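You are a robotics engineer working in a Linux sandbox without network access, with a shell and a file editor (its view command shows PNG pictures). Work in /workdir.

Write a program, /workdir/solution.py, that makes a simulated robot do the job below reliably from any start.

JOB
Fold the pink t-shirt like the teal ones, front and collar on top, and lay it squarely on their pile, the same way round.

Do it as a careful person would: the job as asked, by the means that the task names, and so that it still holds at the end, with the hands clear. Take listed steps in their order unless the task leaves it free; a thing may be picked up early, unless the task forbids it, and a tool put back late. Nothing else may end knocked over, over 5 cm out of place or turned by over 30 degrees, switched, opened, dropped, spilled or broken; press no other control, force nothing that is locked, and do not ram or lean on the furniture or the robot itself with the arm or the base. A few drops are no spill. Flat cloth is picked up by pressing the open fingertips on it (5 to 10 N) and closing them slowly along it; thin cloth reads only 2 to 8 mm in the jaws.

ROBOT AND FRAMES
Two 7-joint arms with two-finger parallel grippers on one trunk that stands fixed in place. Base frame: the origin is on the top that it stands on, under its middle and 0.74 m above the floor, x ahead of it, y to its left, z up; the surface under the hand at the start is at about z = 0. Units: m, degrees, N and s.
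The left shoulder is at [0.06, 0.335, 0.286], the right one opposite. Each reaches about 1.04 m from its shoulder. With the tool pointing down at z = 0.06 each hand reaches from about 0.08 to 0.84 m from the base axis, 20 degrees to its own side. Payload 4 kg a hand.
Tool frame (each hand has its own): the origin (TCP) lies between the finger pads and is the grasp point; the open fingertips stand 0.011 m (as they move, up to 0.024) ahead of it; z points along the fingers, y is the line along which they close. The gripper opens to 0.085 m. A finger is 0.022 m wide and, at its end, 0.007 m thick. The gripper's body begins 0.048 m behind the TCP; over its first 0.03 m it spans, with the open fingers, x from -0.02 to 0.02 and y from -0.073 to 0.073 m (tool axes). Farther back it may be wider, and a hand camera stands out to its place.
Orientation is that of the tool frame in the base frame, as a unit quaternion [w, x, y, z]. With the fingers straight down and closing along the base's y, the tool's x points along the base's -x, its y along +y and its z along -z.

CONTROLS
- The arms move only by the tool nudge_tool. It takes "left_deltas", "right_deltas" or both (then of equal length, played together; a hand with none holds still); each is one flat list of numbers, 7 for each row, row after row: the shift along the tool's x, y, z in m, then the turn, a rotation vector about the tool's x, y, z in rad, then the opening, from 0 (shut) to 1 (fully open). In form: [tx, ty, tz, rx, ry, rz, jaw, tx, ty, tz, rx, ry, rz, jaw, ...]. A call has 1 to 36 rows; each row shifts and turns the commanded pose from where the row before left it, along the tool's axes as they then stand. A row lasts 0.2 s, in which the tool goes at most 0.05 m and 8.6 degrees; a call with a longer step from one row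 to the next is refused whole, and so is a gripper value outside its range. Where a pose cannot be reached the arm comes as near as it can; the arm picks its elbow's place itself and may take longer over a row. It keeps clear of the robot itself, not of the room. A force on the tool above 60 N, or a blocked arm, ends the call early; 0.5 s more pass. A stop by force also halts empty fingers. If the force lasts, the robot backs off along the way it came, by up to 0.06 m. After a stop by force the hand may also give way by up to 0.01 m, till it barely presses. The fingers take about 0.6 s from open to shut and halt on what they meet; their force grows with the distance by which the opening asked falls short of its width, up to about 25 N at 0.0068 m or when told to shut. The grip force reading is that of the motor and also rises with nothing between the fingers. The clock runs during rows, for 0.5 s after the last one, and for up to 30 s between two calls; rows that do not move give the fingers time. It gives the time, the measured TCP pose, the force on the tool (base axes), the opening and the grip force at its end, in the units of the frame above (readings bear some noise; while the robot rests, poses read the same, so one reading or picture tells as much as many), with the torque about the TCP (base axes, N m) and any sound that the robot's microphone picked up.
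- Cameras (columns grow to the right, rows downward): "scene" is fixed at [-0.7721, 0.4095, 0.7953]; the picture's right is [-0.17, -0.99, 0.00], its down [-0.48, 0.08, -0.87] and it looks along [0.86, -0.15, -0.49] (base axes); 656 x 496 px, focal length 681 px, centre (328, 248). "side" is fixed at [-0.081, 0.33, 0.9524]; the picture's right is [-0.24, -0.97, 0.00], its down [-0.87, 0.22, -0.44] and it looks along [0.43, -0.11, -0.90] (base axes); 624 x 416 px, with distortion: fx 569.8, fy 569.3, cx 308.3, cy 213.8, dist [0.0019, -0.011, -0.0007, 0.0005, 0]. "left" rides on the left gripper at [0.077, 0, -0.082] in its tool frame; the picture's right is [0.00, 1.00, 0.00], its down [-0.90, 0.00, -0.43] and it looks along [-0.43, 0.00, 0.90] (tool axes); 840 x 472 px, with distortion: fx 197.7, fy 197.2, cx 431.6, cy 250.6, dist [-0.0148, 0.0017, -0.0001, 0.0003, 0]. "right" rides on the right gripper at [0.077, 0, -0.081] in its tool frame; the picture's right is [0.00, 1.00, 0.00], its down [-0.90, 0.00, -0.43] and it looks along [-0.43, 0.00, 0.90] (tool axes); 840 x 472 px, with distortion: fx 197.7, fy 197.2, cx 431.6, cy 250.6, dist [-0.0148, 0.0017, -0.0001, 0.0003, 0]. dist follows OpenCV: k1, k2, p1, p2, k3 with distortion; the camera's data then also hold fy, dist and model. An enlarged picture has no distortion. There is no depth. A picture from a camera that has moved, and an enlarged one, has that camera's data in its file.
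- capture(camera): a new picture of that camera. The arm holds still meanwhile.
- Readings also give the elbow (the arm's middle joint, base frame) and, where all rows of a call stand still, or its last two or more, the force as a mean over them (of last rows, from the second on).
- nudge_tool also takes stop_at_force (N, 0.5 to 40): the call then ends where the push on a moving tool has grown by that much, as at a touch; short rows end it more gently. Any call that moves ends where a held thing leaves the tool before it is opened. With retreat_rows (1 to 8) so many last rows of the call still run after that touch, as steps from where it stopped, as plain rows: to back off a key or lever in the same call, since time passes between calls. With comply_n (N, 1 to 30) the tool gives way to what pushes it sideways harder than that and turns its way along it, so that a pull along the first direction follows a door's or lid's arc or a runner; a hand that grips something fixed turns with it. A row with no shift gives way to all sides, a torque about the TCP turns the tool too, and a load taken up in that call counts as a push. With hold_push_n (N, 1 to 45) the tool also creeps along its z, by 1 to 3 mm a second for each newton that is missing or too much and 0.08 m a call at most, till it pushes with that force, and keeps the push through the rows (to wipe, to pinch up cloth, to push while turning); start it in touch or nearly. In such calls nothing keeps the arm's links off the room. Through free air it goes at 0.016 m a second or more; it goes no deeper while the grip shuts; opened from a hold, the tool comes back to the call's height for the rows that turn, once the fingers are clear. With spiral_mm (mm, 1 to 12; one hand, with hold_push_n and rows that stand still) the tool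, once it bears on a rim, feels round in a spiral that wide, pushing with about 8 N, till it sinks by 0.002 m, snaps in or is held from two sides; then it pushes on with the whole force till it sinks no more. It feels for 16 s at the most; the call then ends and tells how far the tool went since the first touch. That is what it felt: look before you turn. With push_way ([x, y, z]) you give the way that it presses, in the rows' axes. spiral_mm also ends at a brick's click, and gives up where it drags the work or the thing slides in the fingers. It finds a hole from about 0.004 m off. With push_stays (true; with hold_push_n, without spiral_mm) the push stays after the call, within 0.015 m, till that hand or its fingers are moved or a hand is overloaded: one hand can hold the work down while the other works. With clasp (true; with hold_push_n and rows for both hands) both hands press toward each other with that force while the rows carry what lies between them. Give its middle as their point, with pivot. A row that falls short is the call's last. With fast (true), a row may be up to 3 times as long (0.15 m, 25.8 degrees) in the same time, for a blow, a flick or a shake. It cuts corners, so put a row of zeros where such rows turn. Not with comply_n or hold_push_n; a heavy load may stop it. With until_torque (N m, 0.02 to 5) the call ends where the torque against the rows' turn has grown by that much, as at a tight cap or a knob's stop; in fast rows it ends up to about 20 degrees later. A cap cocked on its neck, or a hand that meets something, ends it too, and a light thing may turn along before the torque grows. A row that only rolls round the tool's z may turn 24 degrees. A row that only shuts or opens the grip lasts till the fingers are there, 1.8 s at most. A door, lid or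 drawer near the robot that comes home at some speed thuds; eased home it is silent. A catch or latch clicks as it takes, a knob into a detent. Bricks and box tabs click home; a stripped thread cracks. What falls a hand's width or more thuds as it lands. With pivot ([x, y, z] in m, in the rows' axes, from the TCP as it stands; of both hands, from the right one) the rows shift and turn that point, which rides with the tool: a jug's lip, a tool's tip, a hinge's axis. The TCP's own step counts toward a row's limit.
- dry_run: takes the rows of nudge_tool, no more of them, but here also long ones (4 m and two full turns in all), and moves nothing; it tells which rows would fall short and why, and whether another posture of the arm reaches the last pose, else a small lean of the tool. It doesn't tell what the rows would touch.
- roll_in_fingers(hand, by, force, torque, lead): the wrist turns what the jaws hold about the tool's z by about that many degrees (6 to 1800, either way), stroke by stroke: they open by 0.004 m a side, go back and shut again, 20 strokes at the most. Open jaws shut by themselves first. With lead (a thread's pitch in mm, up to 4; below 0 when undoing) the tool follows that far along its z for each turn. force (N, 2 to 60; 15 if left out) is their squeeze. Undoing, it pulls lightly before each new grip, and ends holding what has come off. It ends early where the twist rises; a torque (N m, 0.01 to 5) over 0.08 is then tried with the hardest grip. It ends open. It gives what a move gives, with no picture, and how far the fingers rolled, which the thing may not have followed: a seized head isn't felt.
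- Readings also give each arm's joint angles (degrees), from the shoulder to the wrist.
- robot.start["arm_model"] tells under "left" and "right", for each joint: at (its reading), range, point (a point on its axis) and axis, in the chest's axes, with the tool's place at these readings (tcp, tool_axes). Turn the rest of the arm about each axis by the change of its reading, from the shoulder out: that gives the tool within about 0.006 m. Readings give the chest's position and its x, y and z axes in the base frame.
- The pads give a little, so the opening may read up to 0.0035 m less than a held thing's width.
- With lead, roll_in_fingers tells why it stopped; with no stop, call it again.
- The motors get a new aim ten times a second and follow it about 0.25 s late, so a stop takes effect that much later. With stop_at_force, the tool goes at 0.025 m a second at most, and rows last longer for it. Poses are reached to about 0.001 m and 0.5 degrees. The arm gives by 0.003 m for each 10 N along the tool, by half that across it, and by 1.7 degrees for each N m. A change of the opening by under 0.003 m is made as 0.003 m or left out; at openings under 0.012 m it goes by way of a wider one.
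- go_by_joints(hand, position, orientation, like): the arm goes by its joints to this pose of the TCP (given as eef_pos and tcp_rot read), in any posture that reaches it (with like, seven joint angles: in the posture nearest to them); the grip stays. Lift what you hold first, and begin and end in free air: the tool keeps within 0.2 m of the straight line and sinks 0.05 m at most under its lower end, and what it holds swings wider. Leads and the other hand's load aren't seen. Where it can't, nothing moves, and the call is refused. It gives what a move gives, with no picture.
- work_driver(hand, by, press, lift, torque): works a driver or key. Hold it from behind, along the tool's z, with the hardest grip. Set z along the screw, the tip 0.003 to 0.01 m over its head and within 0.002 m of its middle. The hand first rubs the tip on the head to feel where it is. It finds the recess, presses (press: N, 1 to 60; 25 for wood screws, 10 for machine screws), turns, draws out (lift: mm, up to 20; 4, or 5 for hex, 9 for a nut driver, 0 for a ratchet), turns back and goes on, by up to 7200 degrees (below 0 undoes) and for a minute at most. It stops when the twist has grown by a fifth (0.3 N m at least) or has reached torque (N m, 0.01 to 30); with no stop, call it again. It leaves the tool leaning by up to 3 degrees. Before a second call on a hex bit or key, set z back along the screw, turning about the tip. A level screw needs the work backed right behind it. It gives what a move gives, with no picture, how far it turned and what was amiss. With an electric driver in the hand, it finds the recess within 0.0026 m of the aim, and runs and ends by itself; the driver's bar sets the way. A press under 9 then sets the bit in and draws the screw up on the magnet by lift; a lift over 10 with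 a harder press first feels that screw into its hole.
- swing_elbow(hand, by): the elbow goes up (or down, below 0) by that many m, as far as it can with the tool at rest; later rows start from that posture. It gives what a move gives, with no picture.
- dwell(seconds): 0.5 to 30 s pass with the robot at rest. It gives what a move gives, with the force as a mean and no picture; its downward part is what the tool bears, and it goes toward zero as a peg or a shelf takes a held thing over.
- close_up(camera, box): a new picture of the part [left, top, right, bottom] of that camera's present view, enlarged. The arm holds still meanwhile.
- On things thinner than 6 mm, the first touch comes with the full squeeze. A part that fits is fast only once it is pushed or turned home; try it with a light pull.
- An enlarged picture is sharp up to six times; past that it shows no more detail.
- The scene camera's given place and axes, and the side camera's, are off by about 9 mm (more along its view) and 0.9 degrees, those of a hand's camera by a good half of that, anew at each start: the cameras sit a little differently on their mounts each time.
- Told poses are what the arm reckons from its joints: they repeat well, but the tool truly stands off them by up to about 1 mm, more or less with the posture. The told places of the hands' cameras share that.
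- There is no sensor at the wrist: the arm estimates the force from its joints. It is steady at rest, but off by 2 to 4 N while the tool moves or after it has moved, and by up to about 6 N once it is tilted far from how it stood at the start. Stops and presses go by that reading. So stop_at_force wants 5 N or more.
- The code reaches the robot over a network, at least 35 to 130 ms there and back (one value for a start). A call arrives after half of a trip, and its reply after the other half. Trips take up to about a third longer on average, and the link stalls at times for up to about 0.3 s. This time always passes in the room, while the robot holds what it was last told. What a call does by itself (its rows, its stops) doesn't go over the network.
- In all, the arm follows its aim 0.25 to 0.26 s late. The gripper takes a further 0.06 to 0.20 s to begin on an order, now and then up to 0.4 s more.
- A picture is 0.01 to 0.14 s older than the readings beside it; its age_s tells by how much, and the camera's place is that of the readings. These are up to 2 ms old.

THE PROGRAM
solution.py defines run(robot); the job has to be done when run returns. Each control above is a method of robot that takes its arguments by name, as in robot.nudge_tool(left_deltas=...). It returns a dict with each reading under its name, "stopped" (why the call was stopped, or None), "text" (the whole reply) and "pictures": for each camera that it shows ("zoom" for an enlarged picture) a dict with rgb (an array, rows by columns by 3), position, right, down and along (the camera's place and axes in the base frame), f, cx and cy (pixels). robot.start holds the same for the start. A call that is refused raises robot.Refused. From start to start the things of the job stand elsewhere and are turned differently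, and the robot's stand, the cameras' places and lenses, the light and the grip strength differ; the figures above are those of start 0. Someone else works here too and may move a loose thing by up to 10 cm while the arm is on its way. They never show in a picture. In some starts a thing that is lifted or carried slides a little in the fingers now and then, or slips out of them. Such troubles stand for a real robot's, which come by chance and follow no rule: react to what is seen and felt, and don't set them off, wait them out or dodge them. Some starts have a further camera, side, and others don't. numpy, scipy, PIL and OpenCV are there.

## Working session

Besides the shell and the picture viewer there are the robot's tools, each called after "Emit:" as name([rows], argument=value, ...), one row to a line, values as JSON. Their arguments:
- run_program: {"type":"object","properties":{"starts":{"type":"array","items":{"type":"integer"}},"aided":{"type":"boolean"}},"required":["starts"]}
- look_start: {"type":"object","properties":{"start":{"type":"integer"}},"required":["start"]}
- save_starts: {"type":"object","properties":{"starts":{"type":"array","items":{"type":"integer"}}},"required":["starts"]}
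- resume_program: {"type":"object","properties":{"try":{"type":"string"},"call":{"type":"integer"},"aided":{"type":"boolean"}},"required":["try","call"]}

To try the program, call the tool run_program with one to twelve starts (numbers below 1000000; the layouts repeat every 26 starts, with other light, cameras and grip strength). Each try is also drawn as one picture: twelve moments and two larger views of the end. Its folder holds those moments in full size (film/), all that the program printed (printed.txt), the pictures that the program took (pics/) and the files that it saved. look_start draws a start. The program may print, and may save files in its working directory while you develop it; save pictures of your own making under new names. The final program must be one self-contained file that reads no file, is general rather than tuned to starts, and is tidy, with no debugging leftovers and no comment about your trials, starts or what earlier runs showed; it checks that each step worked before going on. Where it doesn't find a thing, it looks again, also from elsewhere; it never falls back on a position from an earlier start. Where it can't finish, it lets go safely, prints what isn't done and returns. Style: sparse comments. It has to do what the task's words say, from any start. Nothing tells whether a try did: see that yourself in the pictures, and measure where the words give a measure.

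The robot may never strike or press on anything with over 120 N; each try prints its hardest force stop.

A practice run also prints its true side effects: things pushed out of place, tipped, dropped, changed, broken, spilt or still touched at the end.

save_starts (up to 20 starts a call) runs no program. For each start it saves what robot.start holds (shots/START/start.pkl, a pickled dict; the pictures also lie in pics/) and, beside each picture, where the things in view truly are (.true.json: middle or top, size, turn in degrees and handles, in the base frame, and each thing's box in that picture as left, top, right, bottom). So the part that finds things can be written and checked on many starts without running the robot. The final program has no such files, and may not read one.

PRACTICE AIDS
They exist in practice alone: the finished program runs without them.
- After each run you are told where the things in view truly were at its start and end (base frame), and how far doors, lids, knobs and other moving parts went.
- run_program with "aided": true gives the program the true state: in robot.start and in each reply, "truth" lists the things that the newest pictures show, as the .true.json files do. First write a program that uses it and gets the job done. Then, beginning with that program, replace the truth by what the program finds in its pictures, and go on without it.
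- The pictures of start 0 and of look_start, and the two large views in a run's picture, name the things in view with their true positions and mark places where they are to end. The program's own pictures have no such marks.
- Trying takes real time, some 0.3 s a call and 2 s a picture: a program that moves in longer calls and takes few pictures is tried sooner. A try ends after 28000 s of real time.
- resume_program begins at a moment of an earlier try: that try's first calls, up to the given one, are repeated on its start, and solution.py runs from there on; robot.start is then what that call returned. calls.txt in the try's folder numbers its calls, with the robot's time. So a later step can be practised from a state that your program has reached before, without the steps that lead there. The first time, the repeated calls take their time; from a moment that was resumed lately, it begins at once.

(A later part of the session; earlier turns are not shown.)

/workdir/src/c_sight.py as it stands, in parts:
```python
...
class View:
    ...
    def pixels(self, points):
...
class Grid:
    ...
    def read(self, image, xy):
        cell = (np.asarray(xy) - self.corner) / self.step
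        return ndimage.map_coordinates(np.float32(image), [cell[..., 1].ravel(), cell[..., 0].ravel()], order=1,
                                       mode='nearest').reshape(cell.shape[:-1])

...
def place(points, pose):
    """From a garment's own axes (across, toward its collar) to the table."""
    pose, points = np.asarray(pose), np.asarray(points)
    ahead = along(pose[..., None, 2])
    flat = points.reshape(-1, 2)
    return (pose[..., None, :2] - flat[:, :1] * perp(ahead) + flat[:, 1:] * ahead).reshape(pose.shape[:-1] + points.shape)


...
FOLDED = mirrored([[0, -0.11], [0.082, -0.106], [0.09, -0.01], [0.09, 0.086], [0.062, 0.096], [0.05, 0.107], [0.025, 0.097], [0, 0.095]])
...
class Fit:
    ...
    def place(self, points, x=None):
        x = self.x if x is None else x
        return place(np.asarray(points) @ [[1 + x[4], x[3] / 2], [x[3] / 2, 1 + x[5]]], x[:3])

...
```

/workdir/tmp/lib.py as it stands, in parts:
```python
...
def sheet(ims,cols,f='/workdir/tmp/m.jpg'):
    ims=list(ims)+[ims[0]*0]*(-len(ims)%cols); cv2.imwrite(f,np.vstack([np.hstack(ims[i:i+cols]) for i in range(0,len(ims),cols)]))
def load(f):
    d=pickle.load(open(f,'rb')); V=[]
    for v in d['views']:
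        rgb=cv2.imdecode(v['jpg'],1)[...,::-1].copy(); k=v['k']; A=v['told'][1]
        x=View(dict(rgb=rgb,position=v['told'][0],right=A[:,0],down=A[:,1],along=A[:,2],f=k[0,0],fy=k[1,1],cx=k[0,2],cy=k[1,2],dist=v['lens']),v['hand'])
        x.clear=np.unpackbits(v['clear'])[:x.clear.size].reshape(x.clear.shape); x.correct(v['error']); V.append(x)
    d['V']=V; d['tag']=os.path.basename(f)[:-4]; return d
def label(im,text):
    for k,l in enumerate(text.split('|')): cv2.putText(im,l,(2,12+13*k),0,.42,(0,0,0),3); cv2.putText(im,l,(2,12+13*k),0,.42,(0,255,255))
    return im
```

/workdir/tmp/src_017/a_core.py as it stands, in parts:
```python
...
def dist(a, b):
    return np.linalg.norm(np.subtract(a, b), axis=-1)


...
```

```bash
cd /workdir; grep -E "flaws" runs/018_start*/log.txt | grep -v "not on the pile" | cut -c1-330; echo; grep -E "STOP|REFUSED|NOROUTE|SHORT|missed|again|back|no hover|moved" runs/018_start*/log.txt | cut -c1-200; cat tmp/tale.py; cat tmp/fin.py
```

```text
runs/018_start182/log.txt:[222|1306] flaws ['forced'] [-0.095, -0.116, 0.088, 0.105, 0.385, 0.339, 0.247, 0.454, 0.0, 0.209, 0.0] | o [85.1, 85.1] tip [[0.173, -0.087, 0.318], [0.256, -0.253, 0.318]] F [[1, 1, -1], [0, 0, 1]] q3 [-1.4, 0.9] None
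runs/018_start183/log.txt:[207|1211] flaws ['forced'] [-0.091, -0.108, 0.099, 0.12, 0.28, 0.056, 0.433, 0.697, 0.0, 0.59, 0.0] | o [84.9, 85.3] tip [[0.237, 0.355, 0.318], [0.32, 0.19, 0.319]] F [[1, -1, -1], [0, -1, -1]] q3 [0.3, -2.4] None
runs/018_start185/log.txt:[216|1517] flaws ['forced'] [-0.092, -0.111, 0.09, 0.122, 0.307, 0.273, 0.465, 0.457, 0.0, 0.571, 0.0] | o [85.1, 85.1] tip [[0.385, 0.207, 0.317], [0.225, 0.036, 0.318]] F [[-1, 0, 0], [0, 0, 0]] q3 [-3.6, -1.4] None
runs/018_start186/log.txt:[205|1237] flaws ['forced'] [-0.089, -0.114, 0.102, 0.11, 0.314, 0.2, 0.309, 0.467, 0.0, 0.273, 0.0] | o [85.3, 85.3] tip [[0.269, 0.379, 0.318], [0.351, 0.213, 0.318]] F [[0, 1, -2], [-2, 1, -2]] q3 [1.7, -2.1] None
runs/018_start186/log.txt:[531|5246] flaws [] [-0.1, -0.119, 0.097, 0.11, 0.236, 0.342, 0.271, 0.462, 0.0, 0.483, 0.0] | o [85.3, 85.3] tip [[0.347, 0.469, 0.318], [0.268, 0.216, 0.319]] F [[-1, 2, 1], [-2, 1, -2]] q3 [8.5, -0.6] None
runs/018_start188/log.txt:[217|1459] flaws ['forced'] [-0.101, -0.114, 0.093, 0.11, 0.263, 0.211, 0.475, 0.468, 0.0, 0.368, 0.0] | o [85.2, 84.8] tip [[0.253, 0.115, 0.319], [0.18, -0.054, 0.318]] F [[-2, -2, -2], [1, 0, 0]] q3 [2.2, -2.3] None
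runs/018_start188/log.txt:[486|5095] flaws [] [-0.095, -0.115, 0.092, 0.109, 0.232, 0.226, 0.346, 0.401, 0.0, 0.213, 0.0] | o [84.8, 85.2] tip [[0.253, 0.112, 0.319], [0.181, -0.056, 0.319]] F [[-3, -3, -3], [1, 0, -1]] q3 [1.0, -3.3] None
runs/018_start190/log.txt:[225|1453] flaws ['forced'] [-0.088, -0.119, 0.098, 0.109, 0.273, 0.12, 0.444, 0.599, 0.0, 0.422, 0.02] | o [85.1, 85.1] tip [[0.298, 0.167, 0.319], [0.298, 0.004, 0.318]] F [[2, 1, 0], [-1, 0, -1]] q3 [11.8, -3.0] None
runs/018_start190/log.txt:[631|5873] flaws ['its edges are off those of the pile', 'a part sticks out'] [-0.085, -0.138, 0.109, 0.106, 0.988, 0.632, 1.149, 0.846, 0.0, 0.435, 0.045] | o [85.1, 85.1] tip [[0.301, 0.172, 0.319], [0.297, 0.011, 0.319]] F [[0, 1, 0], [0, 0, -2]] q3 [1.4, -5.1] None
runs/018_start191/log.txt:[253|1990] flaws ['forced'] [-0.097, -0.11, 0.092, 0.11, 0.206, 0.411, 0.327, 0.475, 0.0, 0.285, 0.0] | o [85.2, 85.2] tip [[0.25, 0.099, 0.318], [0.178, -0.067, 0.318]] F [[-1, -1, 0], [0, 1, 0]] q3 [3.6, -0.3] None
runs/018_start193/log.txt:[407|3883] flaws ['forced'] [-0.093, -0.111, 0.094, 0.11, 0.192, 0.336, 0.193, 0.36, 0.0, 0.403, 0.0] | o [85.2, 85.2] tip [[0.396, 0.351, 0.318], [0.477, 0.185, 0.318]] F [[0, 1, -2], [-1, 0, -1]] q3 [8.1, -0.6] None
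runs/018_start194/log.txt:[228|1541] flaws ['a part sticks out', 'it is not square', 'forced'] [-0.089, -0.125, 0.101, 0.117, 0.44, 0.535, 0.842, 0.801, 0.0, 0.48, 0.0] | o [84.7, 84.7] tip [[0.28, -0.201, 0.318], [0.198, -0.367, 0.318]] F [[0, -2, 1], [0, 1, 0]] q3 [-1.5, 0.4] None
runs/018_start194/log.txt:[599|5731] flaws [] [-0.09, -0.116, 0.109, 0.111, 0.607, 0.4, 0.548, 0.565, 0.0, 0.421, 0.0] | o [84.7, 85.1] tip [[0.278, -0.201, 0.318], [0.196, -0.367, 0.318]] F [[1, -1, 0], [2, 1, 1]] q3 [-2.6, 0.4] None
runs/018_start197/log.txt:[213|1337] flaws ['forced'] [-0.091, -0.114, 0.089, 0.106, 0.359, 0.373, 0.371, 0.421, 0.0, 0.228, 0.0] | o [85.3, 85.3] tip [[0.335, 0.167, 0.318], [0.175, -0.003, 0.318]] F [[-2, 1, 0], [1, 2, -1]] q3 [12.1, -2.7] None
runs/018_start200/log.txt:[210|1268] flaws ['forced'] [-0.097, -0.121, 0.098, 0.112, 0.282, 0.246, 0.372, 0.516, 0.0, 0.644, 0.0] | o [85.3, 85.3] tip [[0.184, -0.006, 0.318], [0.257, -0.172, 0.319]] F [[-1, 0, -3], [-1, 0, 0]] q3 [-6.9, 5.9] None
runs/018_start203/log.txt:[283|2622] flaws ['forced'] [-0.099, -0.118, 0.088, 0.106, 0.343, 0.201, 0.396, 0.523, 0.0, 0.393, 0.0] | o [85.1, 85.1] tip [[0.269, 0.382, 0.318], [0.351, 0.216, 0.319]] F [[1, 1, 2], [-2, 0, -1]] q3 [1.5, -1.1] None

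runs/018_start182/log.txt:[242|1372] STOP t: 241.8
runs/018_start182/log.txt:[244|1404] STOP t: 243.9
runs/018_start182/log.txt:[256|1674] STOP t: 256.2
runs/018_start182/log.txt:[303|2230] STOP t: 302.9
runs/018_start182/log.txt:[386|3317] STOP t: 386.1
runs/018_start183/log.txt:[229|1296] STOP t: 228.6
runs/018_start183/log.txt:[231|1335] STOP t: 231.0
runs/018_start183/log.txt:[243|1556] STOP t: 243.0
runs/018_start183/log.txt:[297|2171] STOP t: 297.0
runs/018_start183/log.txt:[342|2752] STOP t: 342.1
runs/018_start183/log.txt:[422|3596] STOP t: 422.0
runs/018_start183/log.txt:[461|3869] STOP t: 461.3
runs/018_start185/log.txt:[234|1578] STOP t: 234.0
runs/018_start185/log.txt:[236|1614] STOP t: 236.3
runs/018_start185/log.txt:[249|1964] STOP t: 248.8
runs/018_start185/log.txt:[300|2894] STOP t: 300.0
runs/018_start186/log.txt:[220|1291] STOP t: 220.5
runs/018_start186/log.txt:[223|1339] STOP t: 223.4
runs/018_start186/log.txt:[236|1706] STOP t: 236.0
runs/018_start186/log.txt:[284|2289] STOP t: 283.7
runs/018_start188/log.txt:[231|1515] STOP t: 231.3
runs/018_start188/log.txt:[234|1555] STOP t: 234.0
runs/018_start188/log.txt:[247|2049] STOP t: 247.4
runs/018_start188/log.txt:[292|2645] STOP t: 292.5
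runs/018_start190/log.txt:[246|1524] STOP t: 245.7
runs/018_start190/log.txt:[248|1567] STOP t: 248.3
runs/018_start190/log.txt:[260|1982] STOP t: 260.2
runs/018_start190/log.txt:[277|2215] REFUSED right (0, 0) (0, np.int64(1)) [-68.239, 26.765, 0.0, 136.123, 21.404, 55.595, 9.616] it found no way there; nothing moved | o [85.1, 85.1] tip [[0.242, -0.
runs/018_start190/log.txt:[306|2620] STOP t: 305.9
runs/018_start190/log.txt:[353|3107] STOP t: 352.7
runs/018_start190/log.txt:[404|3625] SHORT t: 404.2
runs/018_start190/log.txt:[458|4109] SHORT t: 458.2
runs/018_start190/log.txt:[594|5621] again ['left'] | o [3.2, 5.9] tip [[0.332, -0.142, 0.009], [0.153, -0.182, 0.009]] F [[2, 2, 8], [-3, 1, 9]] q3 [-4.0, -2.9] None
runs/018_start191/log.txt:[105|679] STOP t: 104.9
runs/018_start191/log.txt:[272|2088] STOP t: 271.6
runs/018_start191/log.txt:[274|2155] STOP t: 274.1
runs/018_start191/log.txt:[286|2755] STOP t: 286.4
runs/018_start191/log.txt:[328|3227] STOP t: 327.9
runs/018_start191/log.txt:[359|3709] STOP t: 359.1
runs/018_start191/log.txt:[363|3771] again ['left'] | o [0.0, 4.4] tip [[0.29, -0.064, 0.024], [0.092, -0.168, 0.01]] F [[1, -2, -2], [0, -1, 10]] q3 [-2.2, -4.2] None
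runs/018_start191/log.txt:[367|3855] STOP t: 367.2
runs/018_start191/log.txt:[370|3887] again ['left'] | o [0.0, 4.4] tip [[0.284, -0.07, 0.017], [0.092, -0.168, 0.011]] F [[1, -1, 0], [1, 0, 3]] q3 [-2.6, -4.2] None
runs/018_start191/log.txt:[376|3945] STOP t: 375.5
runs/018_start191/log.txt:[386|4090] STOP t: 386.2
runs/018_start193/log.txt:[104|626] STOP t: 104.4
runs/018_start193/log.txt:[188|1298] SHORT t: 188.2
runs/018_start193/log.txt:[188|1298] missed | o [34.8, 35.5] tip [[0.27, 0.102, 0.034], [0.005, 0.07, 0.048]] F [[1, 0, -1], [0, 0, 0]] q3 [-1.5, 32.5] None
runs/018_start193/log.txt:[213|1544] SHORT t: 213.4
runs/018_start193/log.txt:[213|1544] missed | o [35.5, 35.2] tip [[0.272, 0.103, 0.034], [0.006, 0.075, 0.049]] F [[1, 0, -1], [0, -1, -1]] q3 [-0.6, -1.5] None
runs/018_start193/log.txt:[422|3931] STOP t: 422.4
runs/018_start193/log.txt:[425|3975] STOP t: 425.2
runs/018_start193/log.txt:[439|4239] STOP t: 438.7
runs/018_start193/log.txt:[500|5490] STOP t: 499.7
runs/018_start194/log.txt:[250|1613] STOP t: 249.7
runs/018_start194/log.txt:[252|1659] STOP t: 252.3
runs/018_start194/log.txt:[261|1983] STOP t: 261.0
runs/018_start194/log.txt:[352|3184] STOP t: 352.2
runs/018_start197/log.txt:[233|1401] STOP t: 233.0
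runs/018_start197/log.txt:[235|1435] STOP t: 235.1
runs/018_start197/log.txt:[247|1836] STOP t: 247.4
runs/018_start197/log.txt:[294|2522] STOP t: 294.4
runs/018_start197/log.txt:[335|3196] STOP t: 334.6
runs/018_start197/log.txt:[467|5126] STOP t: 467.3
runs/018_start200/log.txt:[229|1328] STOP t: 228.8
runs/018_start200/log.txt:[231|1367] STOP t: 231.0
runs/018_start200/log.txt:[240|1550] STOP t: 239.6
runs/018_start200/log.txt:[285|2232] STOP t: 284.6
runs/018_start200/log.txt:[321|2573] STOP t: 321.1
runs/018_start200/log.txt:[335|2895] STOP t: 335.2
runs/018_start200/log.txt:[435|3819] STOP t: 435.3
runs/018_start203/log.txt:[63|351] STOP t: 62.8
runs/018_start203/log.txt:[300|2707] STOP t: 299.5
runs/018_start203/log.txt:[302|2761] STOP t: 301.9
runs/018_start203/log.txt:[314|3162] STOP t: 313.7
runs/018_start203/log.txt:[388|3929] REFUSED left (0, np.int64(1)) (np.int64(1), np.int64(1)) [-67.825, 45.844, 0.0, 88.012, -51.323, 55.09, -61.137] it found no way there; nothing moved | o [84.7, 85
runs/018_start203/log.txt:[391|3949] REFUSED left (np.int64(5), np.int64(1)) (np.int64(1), np.int64(1)) [-67.825, 45.844, 0.0, 88.012, -51.323, 55.09, -61.137] it found no way there; nothing moved | o
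runs/018_start203/log.txt:[393|3963] REFUSED left (np.int64(8), np.int64(1)) (np.int64(1), np.int64(1)) [-67.825, 45.844, 0.0, 88.012, -51.323, 55.09, -61.137] it found no way there; nothing moved | o
runs/018_start203/log.txt:[396|3977] REFUSED left (np.int64(11), np.int64(1)) (np.int64(1), np.int64(1)) [-67.825, 45.844, 0.0, 88.012, -51.323, 55.09, -61.137] it found no way there; nothing moved | 
runs/018_start203/log.txt:[399|3996] REFUSED left (np.int64(12), np.int64(1)) (np.int64(1), np.int64(1)) [-67.825, 45.844, 0.0, 88.012, -51.323, 55.09, -61.137] it found no way there; nothing moved | 
runs/018_start203/log.txt:[401|4009] REFUSED left (np.int64(9), np.int64(1)) (np.int64(1), np.int64(1)) [-67.825, 45.844, 0.0, 88.012, -51.323, 55.09, -61.137] it found no way there; nothing moved | o
runs/018_start203/log.txt:[406|4040] REFUSED left (np.int64(14), np.int64(1)) (np.int64(1), np.int64(1)) [-67.825, 45.844, 0.0, 88.012, -51.323, 55.09, -61.137] it found no way there; nothing moved | 
runs/018_start203/log.txt:[409|4058] REFUSED left (np.int64(15), np.int64(1)) (np.int64(1), np.int64(1)) [-67.825, 45.844, 0.0, 88.012, -51.323, 55.09, -61.137] it found no way there; nothing moved | 
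runs/018_start203/log.txt:[412|4075] REFUSED left (np.int64(16), np.int64(1)) (np.int64(1), np.int64(1)) [-67.825, 45.844, 0.0, 88.012, -51.323, 55.09, -61.137] it found no way there; nothing moved | 
runs/018_start203/log.txt:[415|4094] REFUSED left (np.int64(16), np.int64(2)) (np.int64(1), np.int64(2)) [-67.825, 45.844, 0.0, 88.012, -51.323, 55.09, -61.137] it found no way there; nothing moved | 
runs/018_start203/log.txt:[418|4113] REFUSED left (np.int64(15), np.int64(2)) (np.int64(1), np.int64(2)) [-67.825, 45.844, 0.0, 88.012, -51.323, 55.09, -61.137] it found no way there; nothing moved | 
runs/018_start203/log.txt:[418|4114] NOROUTE 11 | o [84.7, 85.1] tip [[0.557, 0.329, 0.34], [0.454, -0.275, 0.202]] F [[2, 1, 1], [1, 0, 0]] q3 [1.2, 0.9] None
runs/018_start203/log.txt:[418|4114] no hover | o [84.7, 85.1] tip [[0.557, 0.329, 0.34], [0.454, -0.275, 0.202]] F [[2, 1, 1], [1, 0, 0]] q3 [1.2, 0.9] None
# tale.py DIRPATTERN step starts...   one row for each start
exec(open('/workdir/tmp/lib.py').read())
rows=[]; step=float(sys.argv[2]); skip=os.environ.get('SKIP','first|pilelook'); import re
for s in sys.argv[3:]:
    ims=[]
    for f in sorted(glob.glob(sys.argv[1]+f'start{s}/k*.pkl')):
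        if re.search(skip,os.path.basename(f)): continue
        d=load(f); z=0.055 if 'pile' in d['tag'] else 0.004
        c=Cloth(d['V'],d['spot'],d['edges'],z-0.004); g=Grid(c.centre if c.found else d['spot'],0.29,step)
        v=max(d['V'],key=lambda v:v.above(c.grid.xy,z)[3][c.mask].mean() if c.found else 0)
        ims.append(label(show(colour(v,g,z)),f"{s} {d['tag']}"))
    rows.append(ims)
n=max(map(len,rows)); sheet(sum([r+[rows[0][0]*0]*(n-len(r)) for r in rows],[]),n)
# fin.py RUN starts : half state and final state, big
exec(open('/workdir/tmp/lib.py').read())
ims=[]
for s in sys.argv[2:]:
    fs=sorted(glob.glob(f'/workdir/runs/{sys.argv[1]}_start{s}/k*_pile.pkl'))
    if not fs: continue
    d=load(fs[-1]); l=np.dstack(np.meshgrid(np.linspace(-0.16,0.16,400),np.linspace(0.16,-0.16,400))); xy=place(l,d['pile'])
    v=min(d['V'],key=lambda v:dist(v.eye[:2],d['pile'][:2])); u,w=v.pixels(np.dstack([xy,xy[...,0]*0+0.06])); im=cv2.remap(v.rgb[...,::-1].copy(),u,w,1)
    cv2.polylines(im,[np.int32((FOLDED*[1,-1]+0.16)*1250)],True,(0,255,255)); ims.append(label(im,s))
sheet(ims,4)
```

```bash
cd /workdir; cat src/b_moves.py; sed -n 380,481p src/c_sight.py
```

```text
# ---------------------------------------------------------------- handling cloth

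def part(poses, first, last=None):
    return {h: p[first:last] for h, p in poses.items()}


def bar(centre, angle, span, z, slack=30, **how):
    """Both hands on a level line; the angle runs from the right hand to the left."""
    return {h: Way(at(centre + s * along(angle) * span / 2, z), angle + np.pi / 2, slack, **how) for h, s in zip(HANDS, (1, -1))}


def natural(angle):
    return wrap(angle - np.pi / 2) + np.pi / 2


def lift_steps(grips, centre, angle, span, height, floors=(0, 0), rise=0.12, slack=45, first=0):
    """From a pinch at the grips (left, right) up to hanging at centre."""
    c0, a0, s0 = np.mean(grips, 0), natural(heading(grips[0] - grips[1])), dist(*grips)
    steps = [bar(c0, a0, s0, 0, first, level=True), bar(c0, a0, s0, rise + max(floors), min(slack, 30))]
    for way, floor in zip(steps[0].values(), floors):
        way.p[2] = floor
    count = max(2, int(np.ceil(abs(angle - a0) / 0.8)))
    for t in np.arange(1, count + 1) / count:
        steps.append(bar(c0 + (centre - c0) * t ** 1.3, a0 + (angle - a0) * t, s0 + (span - s0) * t, rise + (height - rise) * t ** 0.5, slack))
    return steps


class Hands(Robot):
    def __init__(self, robot):
        super().__init__(robot)
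        self.mount = {}
        for h in HANDS:
            (p, r), cam = self.pose(h), robot.start['pictures'][h]
            self.mount[h] = r.T @ (cam['position'] - p), r.T @ np.array([cam['right'], cam['down'], cam['along']]).T

    def vantage(self, points):
        """Arm angles from which both hand cameras see the points."""
        centre, found = points.mean(0), {}
        for h, side in zip(HANDS, (1, -1)):
            dx, dy, z, yaw, tilt = (g.ravel() for g in np.meshgrid([-0.06, 0.02, 0.1], [0.04, 0.13, 0.22, 0.32], [0.26, 0.34, 0.42, 0.48],
                                                                   np.radians(np.arange(0, 360, 20)), [-0.4, -0.2, 0, 0.2, 0.4]))
            p, r = np.c_[centre[0] + dx, centre[1] + side * dy, z], facing(yaw, tilt)
            q = self.arm[h].solve(p, r)
            cost, balls = self.planner.hindrance(h, q)
            eye = p + r @ self.mount[h][0]
            ray = (points - eye[:, None]) @ (r @ self.mount[h][1])
            x, y = (ray[..., k] / np.maximum(ray[..., 2], 0.01) for k in (0, 1))
            cost = cost + 40 * (over(np.abs(x), 1.6) + over(-y, 1.15) + over(y, 0.1)).mean(1)
            cost = cost + 2.0 * (dist(eye[:, :2], centre[:2]) / eye[:, 2]) ** 2 + 1.5 * z + 0.05 * ((q - self.posture(h)) ** 2).sum(1)
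            keep = np.concatenate([np.flatnonzero(dy == d)[np.argsort(cost[dy == d])[:12]] for d in np.unique(dy)])
            found[h] = q[keep], cost[keep], balls[keep]
        (qa, ca, ba), (qb, cb, bb) = found['left'], found['right']
        total = ca[:, None] + cb + crowding(gap(ba[:, None], RADII, bb[None], RADII) - 0.04)
        i, j = np.unravel_index(total.argmin(), total.shape)
        return {'left': qa[i], 'right': qb[j]}

    def above(self, poses):
        return {h: self.arm[h].solve(poses[h][0]['p'] + 0.1 * UP, poses[h][0]['r']) for h in HANDS}

    def pinch(self, poses, width, thick, inward, least):
        """Presses the open fingertips on the cloth and shuts them. A hand that has caught less than `least` tries again
        with wider jaws, and farther in if it has caught nothing."""
        offset = dict.fromkeys(HANDS, np.zeros(2))
        for attempt in range(3):
            todo = [h for h in HANDS if not self.holds(h, least[h])]
            if not todo:
                break
            if attempt:
                self.note('again', todo)
                width += 0.006
                offset.update({h: offset[h] + inward[h] for h in todo if not self.holds(h)})
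            goals = {h: [dict(poses[h][0], p=poses[h][0]['p'] + at(offset[h], thick + 0.003), speed=0.03)] for h in todo}
            if attempt:
                self.shift(dict.fromkeys(goals, 0.03 * UP), 0.01, dict.fromkeys(goals, width / JAW))
            if self.follow(goals, dict.fromkeys(goals, width / JAW)):
                return False
            for h in goals:
                if self.tip(h)[2] > 0.04:
                    self.shift({h: (0.01 - self.tip(h)[2]) * UP}, 0.003, stop_at_force=6)
            rows = {}
            for h in goals:
                p, r = self.pose(h)
                rows[h] = [(p + 0.0004 * (k % 2) * r[:, 0], r, share * width / JAW) for k, share in enumerate((1, 1, 1, 0.5, 0, 0, 0))]
            self.play(rows, hold_push_n=7)
        return self.holding()

    def carry(self, poses):
        """Follows the poses for as long as a hand holds the cloth."""
        rows = self.rows(poses)
        while True:
            before = sum(self.holds(h) for h in HANDS)
            if not self.play(rows):
                return True
            if not 0 < sum(self.holds(h) for h in HANDS) < before:
                return False
            here = np.argmin(sum(dist([row[0] for row in rows[h]], self.pose(h)[0]) for h in rows))
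            rows = part(rows, min(here + 1, len(rows['left']) - 1))

    def put_back(self, poses):
        """Returns along the poses to just above the first."""
        here = np.argmin(sum(dist([pose['p'] for pose in poses[h]], self.pose(h)[0]) for h in HANDS))
        self.carry({h: poses[h][max(here - 1, 1):0:-1] + [dict(poses[h][0], p=poses[h][0]['p'] + 0.04 * UP)] for h in HANDS})

    def stretch(self, most):
        """Draws the hands apart until the cloth is taut, to `most` at the widest."""
        line = self.tip('left') - self.tip('right')
        out = unit(line * [1, 1, 0])
        room = (most - np.linalg.norm(line)) / 2
        if room > 0.002 and self.holding():
            if self.shift({'left': out * room, 'right': -out * room}, speed=0.004, stop_at_force=6) and self.holding():
                self.note('taut')
                self.shift({'left': -out * 0.006, 'right': out * 0.006})
        return dist(self.tip('left'), self.tip('right'))

    def let_go(self, slide=np.zeros(3), width=0.04):
        rows = {}
        for h in HANDS:
            p, r = self.pose(h)
            rows[h] = [(p + slide * t + 0.0004 * (k % 2) * UP, r, width / JAW) for k, t in enumerate((0, 0.1, 0.4, 0.7, 1))]
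            rows[h] += [(p + slide + z * UP - at(r[:2, 2], 0) * over(z, 0.04) / 2, r, jaw)
                        for z, jaw in ((0.02, width / JAW), (0.05, width / JAW), (0.08, 1), (0.1, 1))]
        self.play(rows)

    def note(self, *words):
        pass
        return flags[chosen].mean()

    @classmethod
    def best(cls, cloth):
        rim, normals, stitched = cloth.rim[::2], cloth.normals[::2], cloth.stitched[::2] > 0.025
        worth = cls.weights[:, None] * np.where(cls.parts[:, None] == HEM, np.where(stitched, 1.6, 0.2), 1)
        grid, peaks = Grid(cloth.centre, 0.2, 0.008), []
        bins = [grid.corner[k] + grid.step * (np.arange(len(grid.xy) + 1) - 0.5) for k in (1, 0)]
        for angle in np.radians(np.arange(0, 360, 4)):
            i, j = np.nonzero(place(cls.normals, [0, 0, angle]) @ normals.T > 0.93)
            centres = rim[j] - place(cls.points, [0, 0, angle])[i]
            tally = blur(np.histogram2d(centres[:, 1], centres[:, 0], bins, weights=worth[i, j])[0], 1)
            peaks.append((tally.max(), np.r_[grid.xy.reshape(-1, 2)[tally.argmax()], angle]))
        peaks.sort(key=lambda peak: -peak[0])
        return max((cls(cloth, pose) for _, pose in peaks[:24]), key=lambda fit: fit.score)


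class Front:
    """The shirt's chest, by the cherry of its print and the seam of its collar; `creased` is the area of dark lines on it."""

    def __init__(self, cloth):
        grid, poses, creased = Grid(cloth.centre, 0.26, 0.001), [], []
        inside = cloth.grid.read(cloth.footing, grid.xy)
        for view in cloth.views:
            light, red, blue, clear = view.above(grid.xy, cloth.floor + 0.008)
            cherry = largest(opened(is_cherry(light, red, blue) & (inside > 0) & clear, 2))
            if not 60 < cherry.sum() < 300:
                continue
            spot = grid.xy[cherry].mean(0)
            cream = grid.xy[(red < 0.25) & (inside > 0.002) & (dist(grid.xy, spot) < 0.055)]
            if len(cream) < 1200:
                continue
            dark = cv2.morphologyEx(blur(light, 1), cv2.MORPH_BLACKHAT, disc(4))
            turn, shift = np.meshgrid(heading(spot - cream.mean(0)) + np.radians(np.arange(-12, 12.5, 0.5)), np.arange(-0.008, 0.009, 0.001))
            tries = np.dstack([spot + shift[..., None] * along(turn), turn]).reshape(-1, 3)
            seam = np.median(grid.read(dark, place(NECKLINE - CHERRY, tries)), 1)
            if seam.max() > 0.035:
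                pose = np.r_[place(-CHERRY, np.r_[spot, tries[seam.argmax(), 2]]), tries[seam.argmax(), 2]]
                cells = local(grid.xy, pose)
                plain = (inside > 0.012) & (np.abs(cells[..., 0]) < 0.105) & (cells[..., 1] < 0.13) & (grid.depth(np.abs(red - 0.5) < 0.25) > 0.008)
                poses.append(np.r_[pose[:2], along(pose[2])])
                creased.append((plain & (blur(dark, 1.5) > 0.075)).sum() * grid.step ** 2)
        self.found = bool(poses)
        if self.found:
            mean = np.mean(poses, 0)
            self.pose, self.creased = np.r_[mean[:2], heading(mean[2:])], min(creased)


class Half:
    """The shirt folded across its middle. `pose` is the middle of the crease; from there, at each side fold, `ends` is
    how far the cloth reaches and `shoulders` how far its top layer does."""

    def __init__(self, cloth, front):
        self.found = self.good = False
        if not front.found or local(cloth.cells, front.pose)[:, 1].min() < -0.08:
            return
        pose = front.pose
        for reach in (0.04, 0.015, 0.008):
            rim, normals = local(cloth.rim, pose), local(cloth.normals, [0, 0, pose[2]])
            crease = rim[(normals[:, 1] < -0.85) & (np.abs(np.abs(rim[:, 0]) - 0.095) < 0.05) & (np.abs(rim[:, 1]) < reach)]
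            if min((crease[:, 0] > 0).sum(), (crease[:, 0] < 0).sum()) < 12:
                return
            slope, offset = np.polyfit(*crease.T, 1)
            pose = np.r_[place([0, offset], pose), pose[2] + slope]
        self.pose = np.r_[place([local(place([0, 0.1], front.pose), pose)[0], 0], pose), pose[2]]
        rim, cells = local(cloth.rim, self.pose), local(cloth.cells, self.pose)

        def top(u):
            return cells[np.abs(cells[:, 0] - u) < 0.008, 1].max(initial=0)

        self.ends = {side: top(side * FOLD) for side in (1, -1)}
        self.shoulders = {side: local(place([side * FOLD, 0.193], front.pose), self.pose)[1] for side in (1, -1)}
        self.hems = {side: min(self.ends[side], 0.408 - self.shoulders[side]) for side in (1, -1)}
        self.length = max(local(place([0, 0.213], front.pose), self.pose)[1], *self.ends.values())
        self.widths = {side: (cells[:, 0] * side).max() for side in (1, -1)}
        waist = rim[rim[:, 1] < 0.025, 0]
        self.found, self.waist, self.skew = True, (waist.min(), waist.max()), wrap(front.pose[2] - pose[2])
        self.good = (abs(self.skew) < 0.09 and front.creased < 0.0001 and 0.142 < min(-waist.min(), waist.max()) and np.abs(waist).max() < 0.185
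                     and 0.191 < np.mean(list(self.shoulders.values())) < 0.208 and self.length < 0.23)


def flaws(cloth, front, pile, leeway):
    """What is wrong with the folded shirt as it lies on the pile, with this share of each tolerance allowed."""
    grid, cells, rim = cloth.grid, local(cloth.cells, pile), local(cloth.rim, pile)
    low, high, depth = cells.min(0), cells.max(0), grid.depth(cloth.mask)
    middle, size = (low + high) / 2, high - low
    bare = opened(votes(cloth.views, grid, PILE_TOP - 0.006, is_teal)[0] > 0.9, 1) & (depth < -0.015)
    sides = [rim[((rim[:, k] - middle[k]) * sign > 0) & (np.abs(rim[:, 1 - k] - middle[1 - k]) < 0.4 * size[1 - k]), k] * sign
             for k in (0, 1) for sign in (1, -1)]
    ends = high[0], -low[0], high[1] - 0.006, -low[1]
    misses = {'its edges are off those of the pile': max((np.abs(middle) + np.abs(size - PILE_SIZE) / 2).max() / 0.024, bare.sum() / 150),
              'it is not the size of the others': np.abs(size - PILE_SIZE).max() / 0.024,
              'a part sticks out': max(end - np.median(side) if len(side) else 1 for side, end in zip(sides, ends)) / 0.015,
              'it is not square': max((1 - cloth.area / size.prod()) / 0.18, -grid.read(depth, place(FOLDED, pile)).min() / 0.03),
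              'its front and collar are not on top': 2 * (not front.found)}
    if front.found:
        collar = local(place([0, 0.2], front.pose), pile)
        misses['its collar is not in the middle of the collar end'] = max(
            abs(collar[0] - middle[0]) / 0.024, (high[1] - collar[1]) / 0.035, abs(wrap(front.pose[2] - pile[2])) / 0.17)
        misses['it is not smooth'] = front.creased / 0.0002
    flaws.last = np.round([*low, *high, *misses.values()], 3)
    return [words for words, miss in misses.items() if miss > leeway]
```

```bash
cd /workdir; for s in 183 200; do tail -n 6 runs/018_start$s/log.txt | cut -c1-260; ls runs/018_start$s | head -40; cat runs/018_start$s/printed.txt | tail -5; done; python3 tmp/tale.py runs/018_ 0.0036 182 185 186 188 190 191
```

```text
[520|4191] half True False {1: np.float64(0.1885916799113082), -1: np.float64(0.1888992657483211)} {1: np.float64(0.21689716192750305), -1: np.float64(0.22091316559518115)} -0.002 0.221 (np.float64(-0.16323408484339755), np.float64(0.16213361839739385)) | o [8
[520|4194] option ends 0.057 | o [85.3, 85.3] tip [[0.28, 0.054, 0.399], [0.205, -0.2, 0.398]] F [[1, -1, -1], [2, 0, -1]] q3 [-1.9, -0.3] None
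[520|4194] ends plan 14.898 0.057 [0.16, -0.28, 4.189] [[0.106, -0.179], [0.418, 0.025]] 0.373 | o [85.3, 85.3] tip [[0.28, 0.054, 0.399], [0.205, -0.2, 0.398]] F [[1, -1, -1], [2, 0, -1]] q3 [-1.9, -0.3] None
[526|4200] went left [1, 0] 0.6 0.0 | o [85.3, 85.3] tip [[0.418, 0.025, 0.1], [0.205, -0.2, 0.398]] F [[1, -1, 0], [2, 0, -1]] q3 [-0.6, -0.3] None
[529|4203] went right [1, 1] 1.8 0.0 | o [85.3, 85.3] tip [[0.418, 0.025, 0.1], [0.106, -0.179, 0.105]] F [[1, -1, 0], [1, 1, -3]] q3 [-0.6, -1.8] None
[538|4296] pinched | o [5.3, 6.5] tip [[0.419, 0.024, 0.004], [0.101, -0.183, 0.01]] F [[1, 0, 8], [1, 2, 7]] q3 [-0.7, -3.4] None
k01_first.pkl
k02_pilelook.pkl
k03_start.pkl
k04_ends.pkl
k05_hem.pkl
k06_half.pkl
k07_pilelook.pkl
k08_pile.pkl
k09_ends.pkl
k10_ends.pkl
k11_ends.pkl
k12_ends.pkl
k13_hem.pkl
k14_hem.pkl
k15_half.pkl
log.txt
pics
printed.txt
solution.py
w05_halfhang_left.jpg
w05_halfhang_scene.jpg
w05_halfhang_side.jpg
w07_pilehang_left.jpg
w07_pilehang_scene.jpg
w07_pilehang_side.jpg
w14_halfhang_left.jpg
w14_halfhang_scene.jpg
w14_halfhang_side.jpg
[501|4203] state 1.186 0.951 0.0 [0.318, 0.221, 5.759, 0.054, -0.023, -0.006] 474 | o [85.3, 85.3] tip [[0.264, 0.353, 0.459], [0.264, 0.1, 0.459]] F [[-2, 1, -1], [0, 1, 0]] q3 [1.7, 1.0] None
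[501|4206] option half 0.102 | o [85.3, 85.3] tip [[0.264, 0.353, 0.459], [0.264, 0.1, 0.459]] F [[-2, 1, -1], [0, 1, 0]] q3 [1.7, 1.0] None
[501|4206] half plan 5.146 0.102 [0.24, 0.3, 2.356] [[0.239, 0.103], [0.393, 0.352]] 0.292 | o [85.3, 85.3] tip [[0.264, 0.353, 0.459], [0.264, 0.1, 0.459]] F [[-2, 1, -1], [0, 1, 0]] q3 [1.7, 1.0] None
[508|4214] went right [0, 1] 0.56 0.001 | o [85.3, 85.3] tip [[0.264, 0.353, 0.459], [0.238, 0.103, 0.1]] F [[-2, 1, -1], [-1, 2, -1]] q3 [1.7, 0.3] None
[516|4222] went left [1, 1] 1.586 0.0 | o [85.3, 85.3] tip [[0.392, 0.352, 0.1], [0.239, 0.103, 0.1]] F [[-2, 1, 0], [-1, 2, -1]] q3 [1.5, 0.3] None
[525|4295] pinched | o [7.1, 3.7] tip [[0.394, 0.352, 0.005], [0.24, 0.106, 0.004]] F [[-2, 1, 7], [-1, 0, 6]] q3 [1.4, -0.1] None
k01_first.pkl
k02_pilelook.pkl
k03_start.pkl
k04_ends.pkl
k05_hem.pkl
k06_half.pkl
k07_pilelook.pkl
k08_pile.pkl
k09_ends.pkl
k10_ends.pkl
k11_ends.pkl
k12_ends.pkl
k13_shoulders.pkl
k14_hem.pkl
log.txt
pics
printed.txt
solution.py
w05_halfhang_left.jpg
w05_halfhang_scene.jpg
w05_halfhang_side.jpg
w07_pilehang_left.jpg
w07_pilehang_scene.jpg
w07_pilehang_side.jpg
```

View /workdir/tmp/m.jpg

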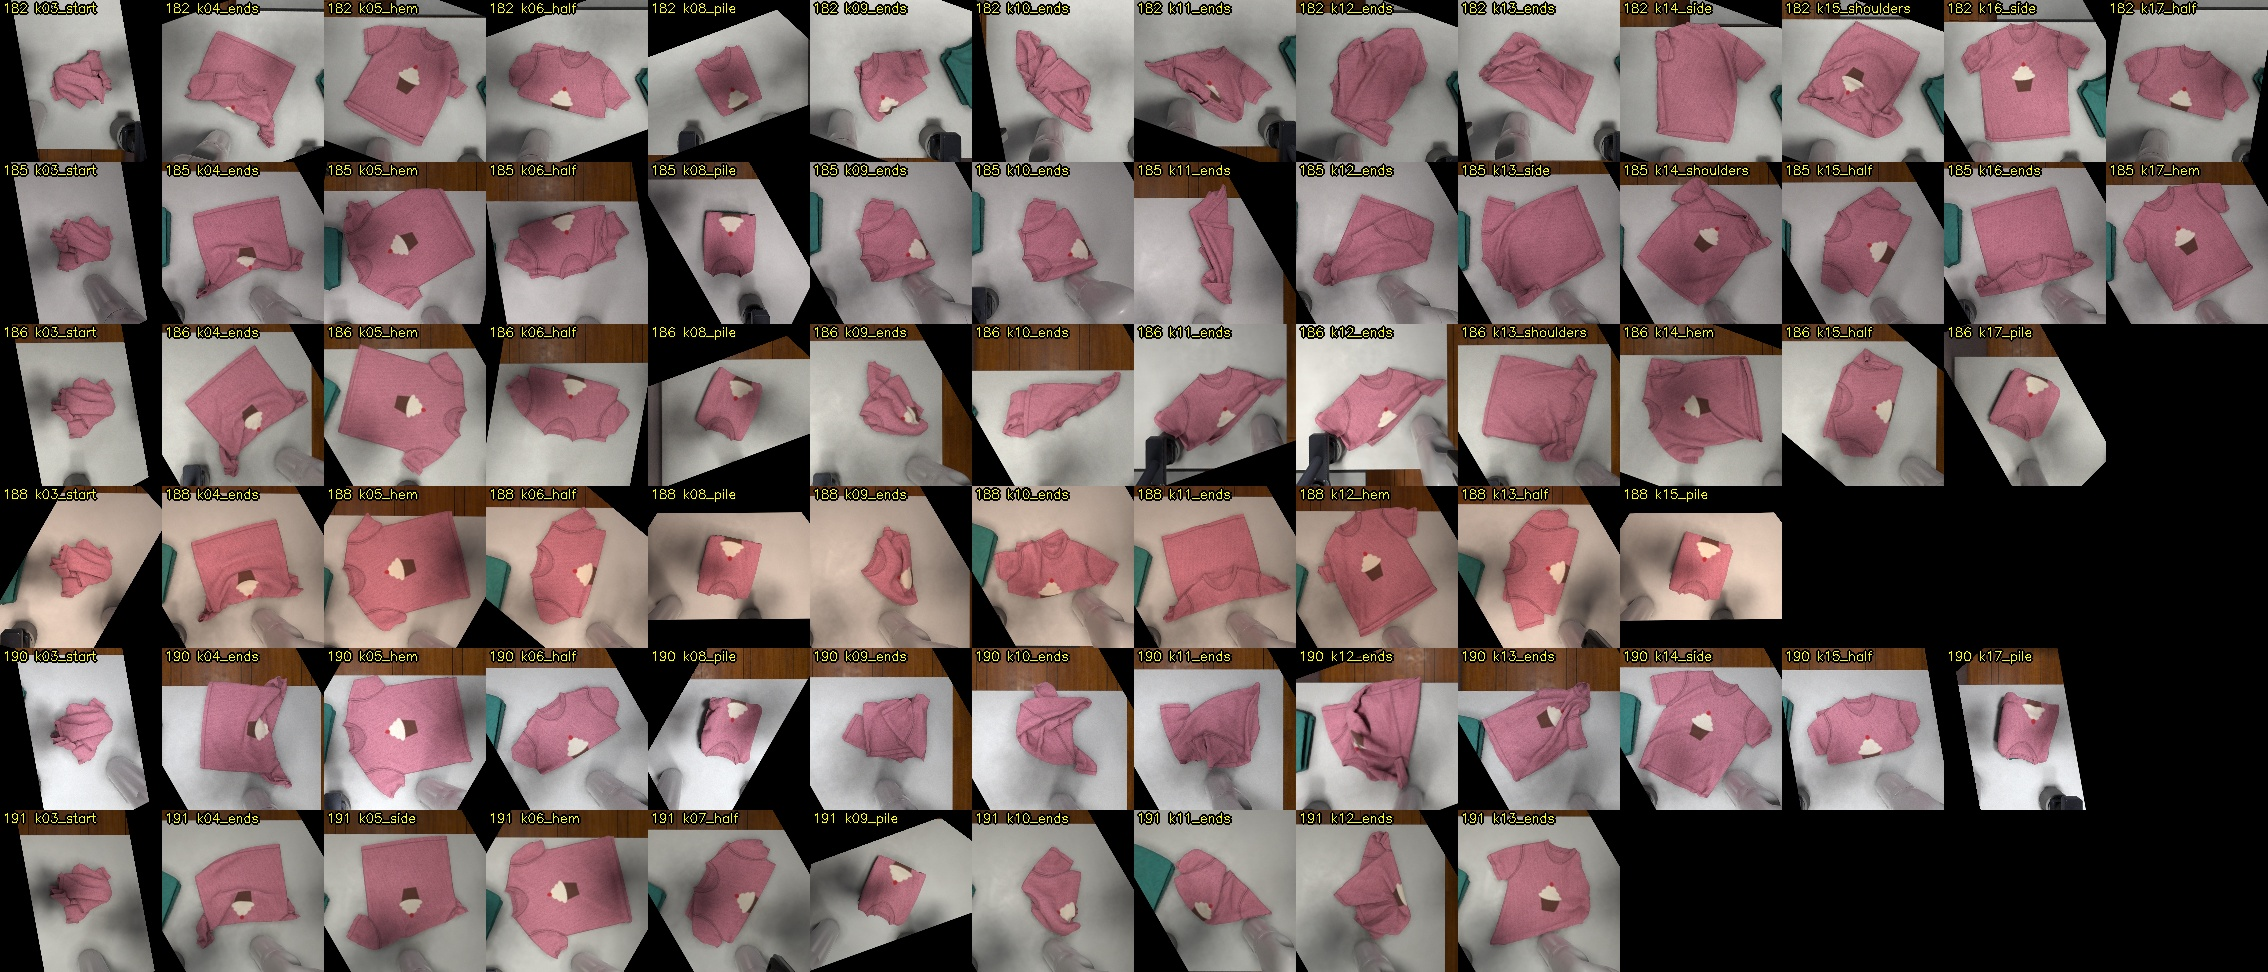

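```bash
cd /workdir; cat > tmp/fin2.py <<'EOF'
# fin2.py RUN : every pile state
exec(open('/workdir/tmp/lib.py').read())
ims=[]
for f in sorted(glob.glob(f'/workdir/runs/{sys.argv[1]}_start*/k*_pile.pkl')):
    d=load(f); l=np.dstack(np.meshgrid(np.linspace(-0.16,0.16,400),np.linspace(0.16,-0.16,400))); xy=place(l,d['pile'])
    v=min(d['V'],key=lambda v:dist(v.eye[:2],d['pile'][:2])); u,w=v.pixels(np.dstack([xy,xy[...,0]*0+0.06])); im=cv2.remap(v.rgb[...,::-1].copy(),u,w,1)
    cv2.polylines(im,[np.int32((FOLDED*[1,-1]+0.16)*1250)],True,(0,255,255)); ims.append(label(im,f.split('start')[1][:7]))
sheet(ims,4)
EOF
python3 tmp/fin2.py 018
```

```text
(no output)
```

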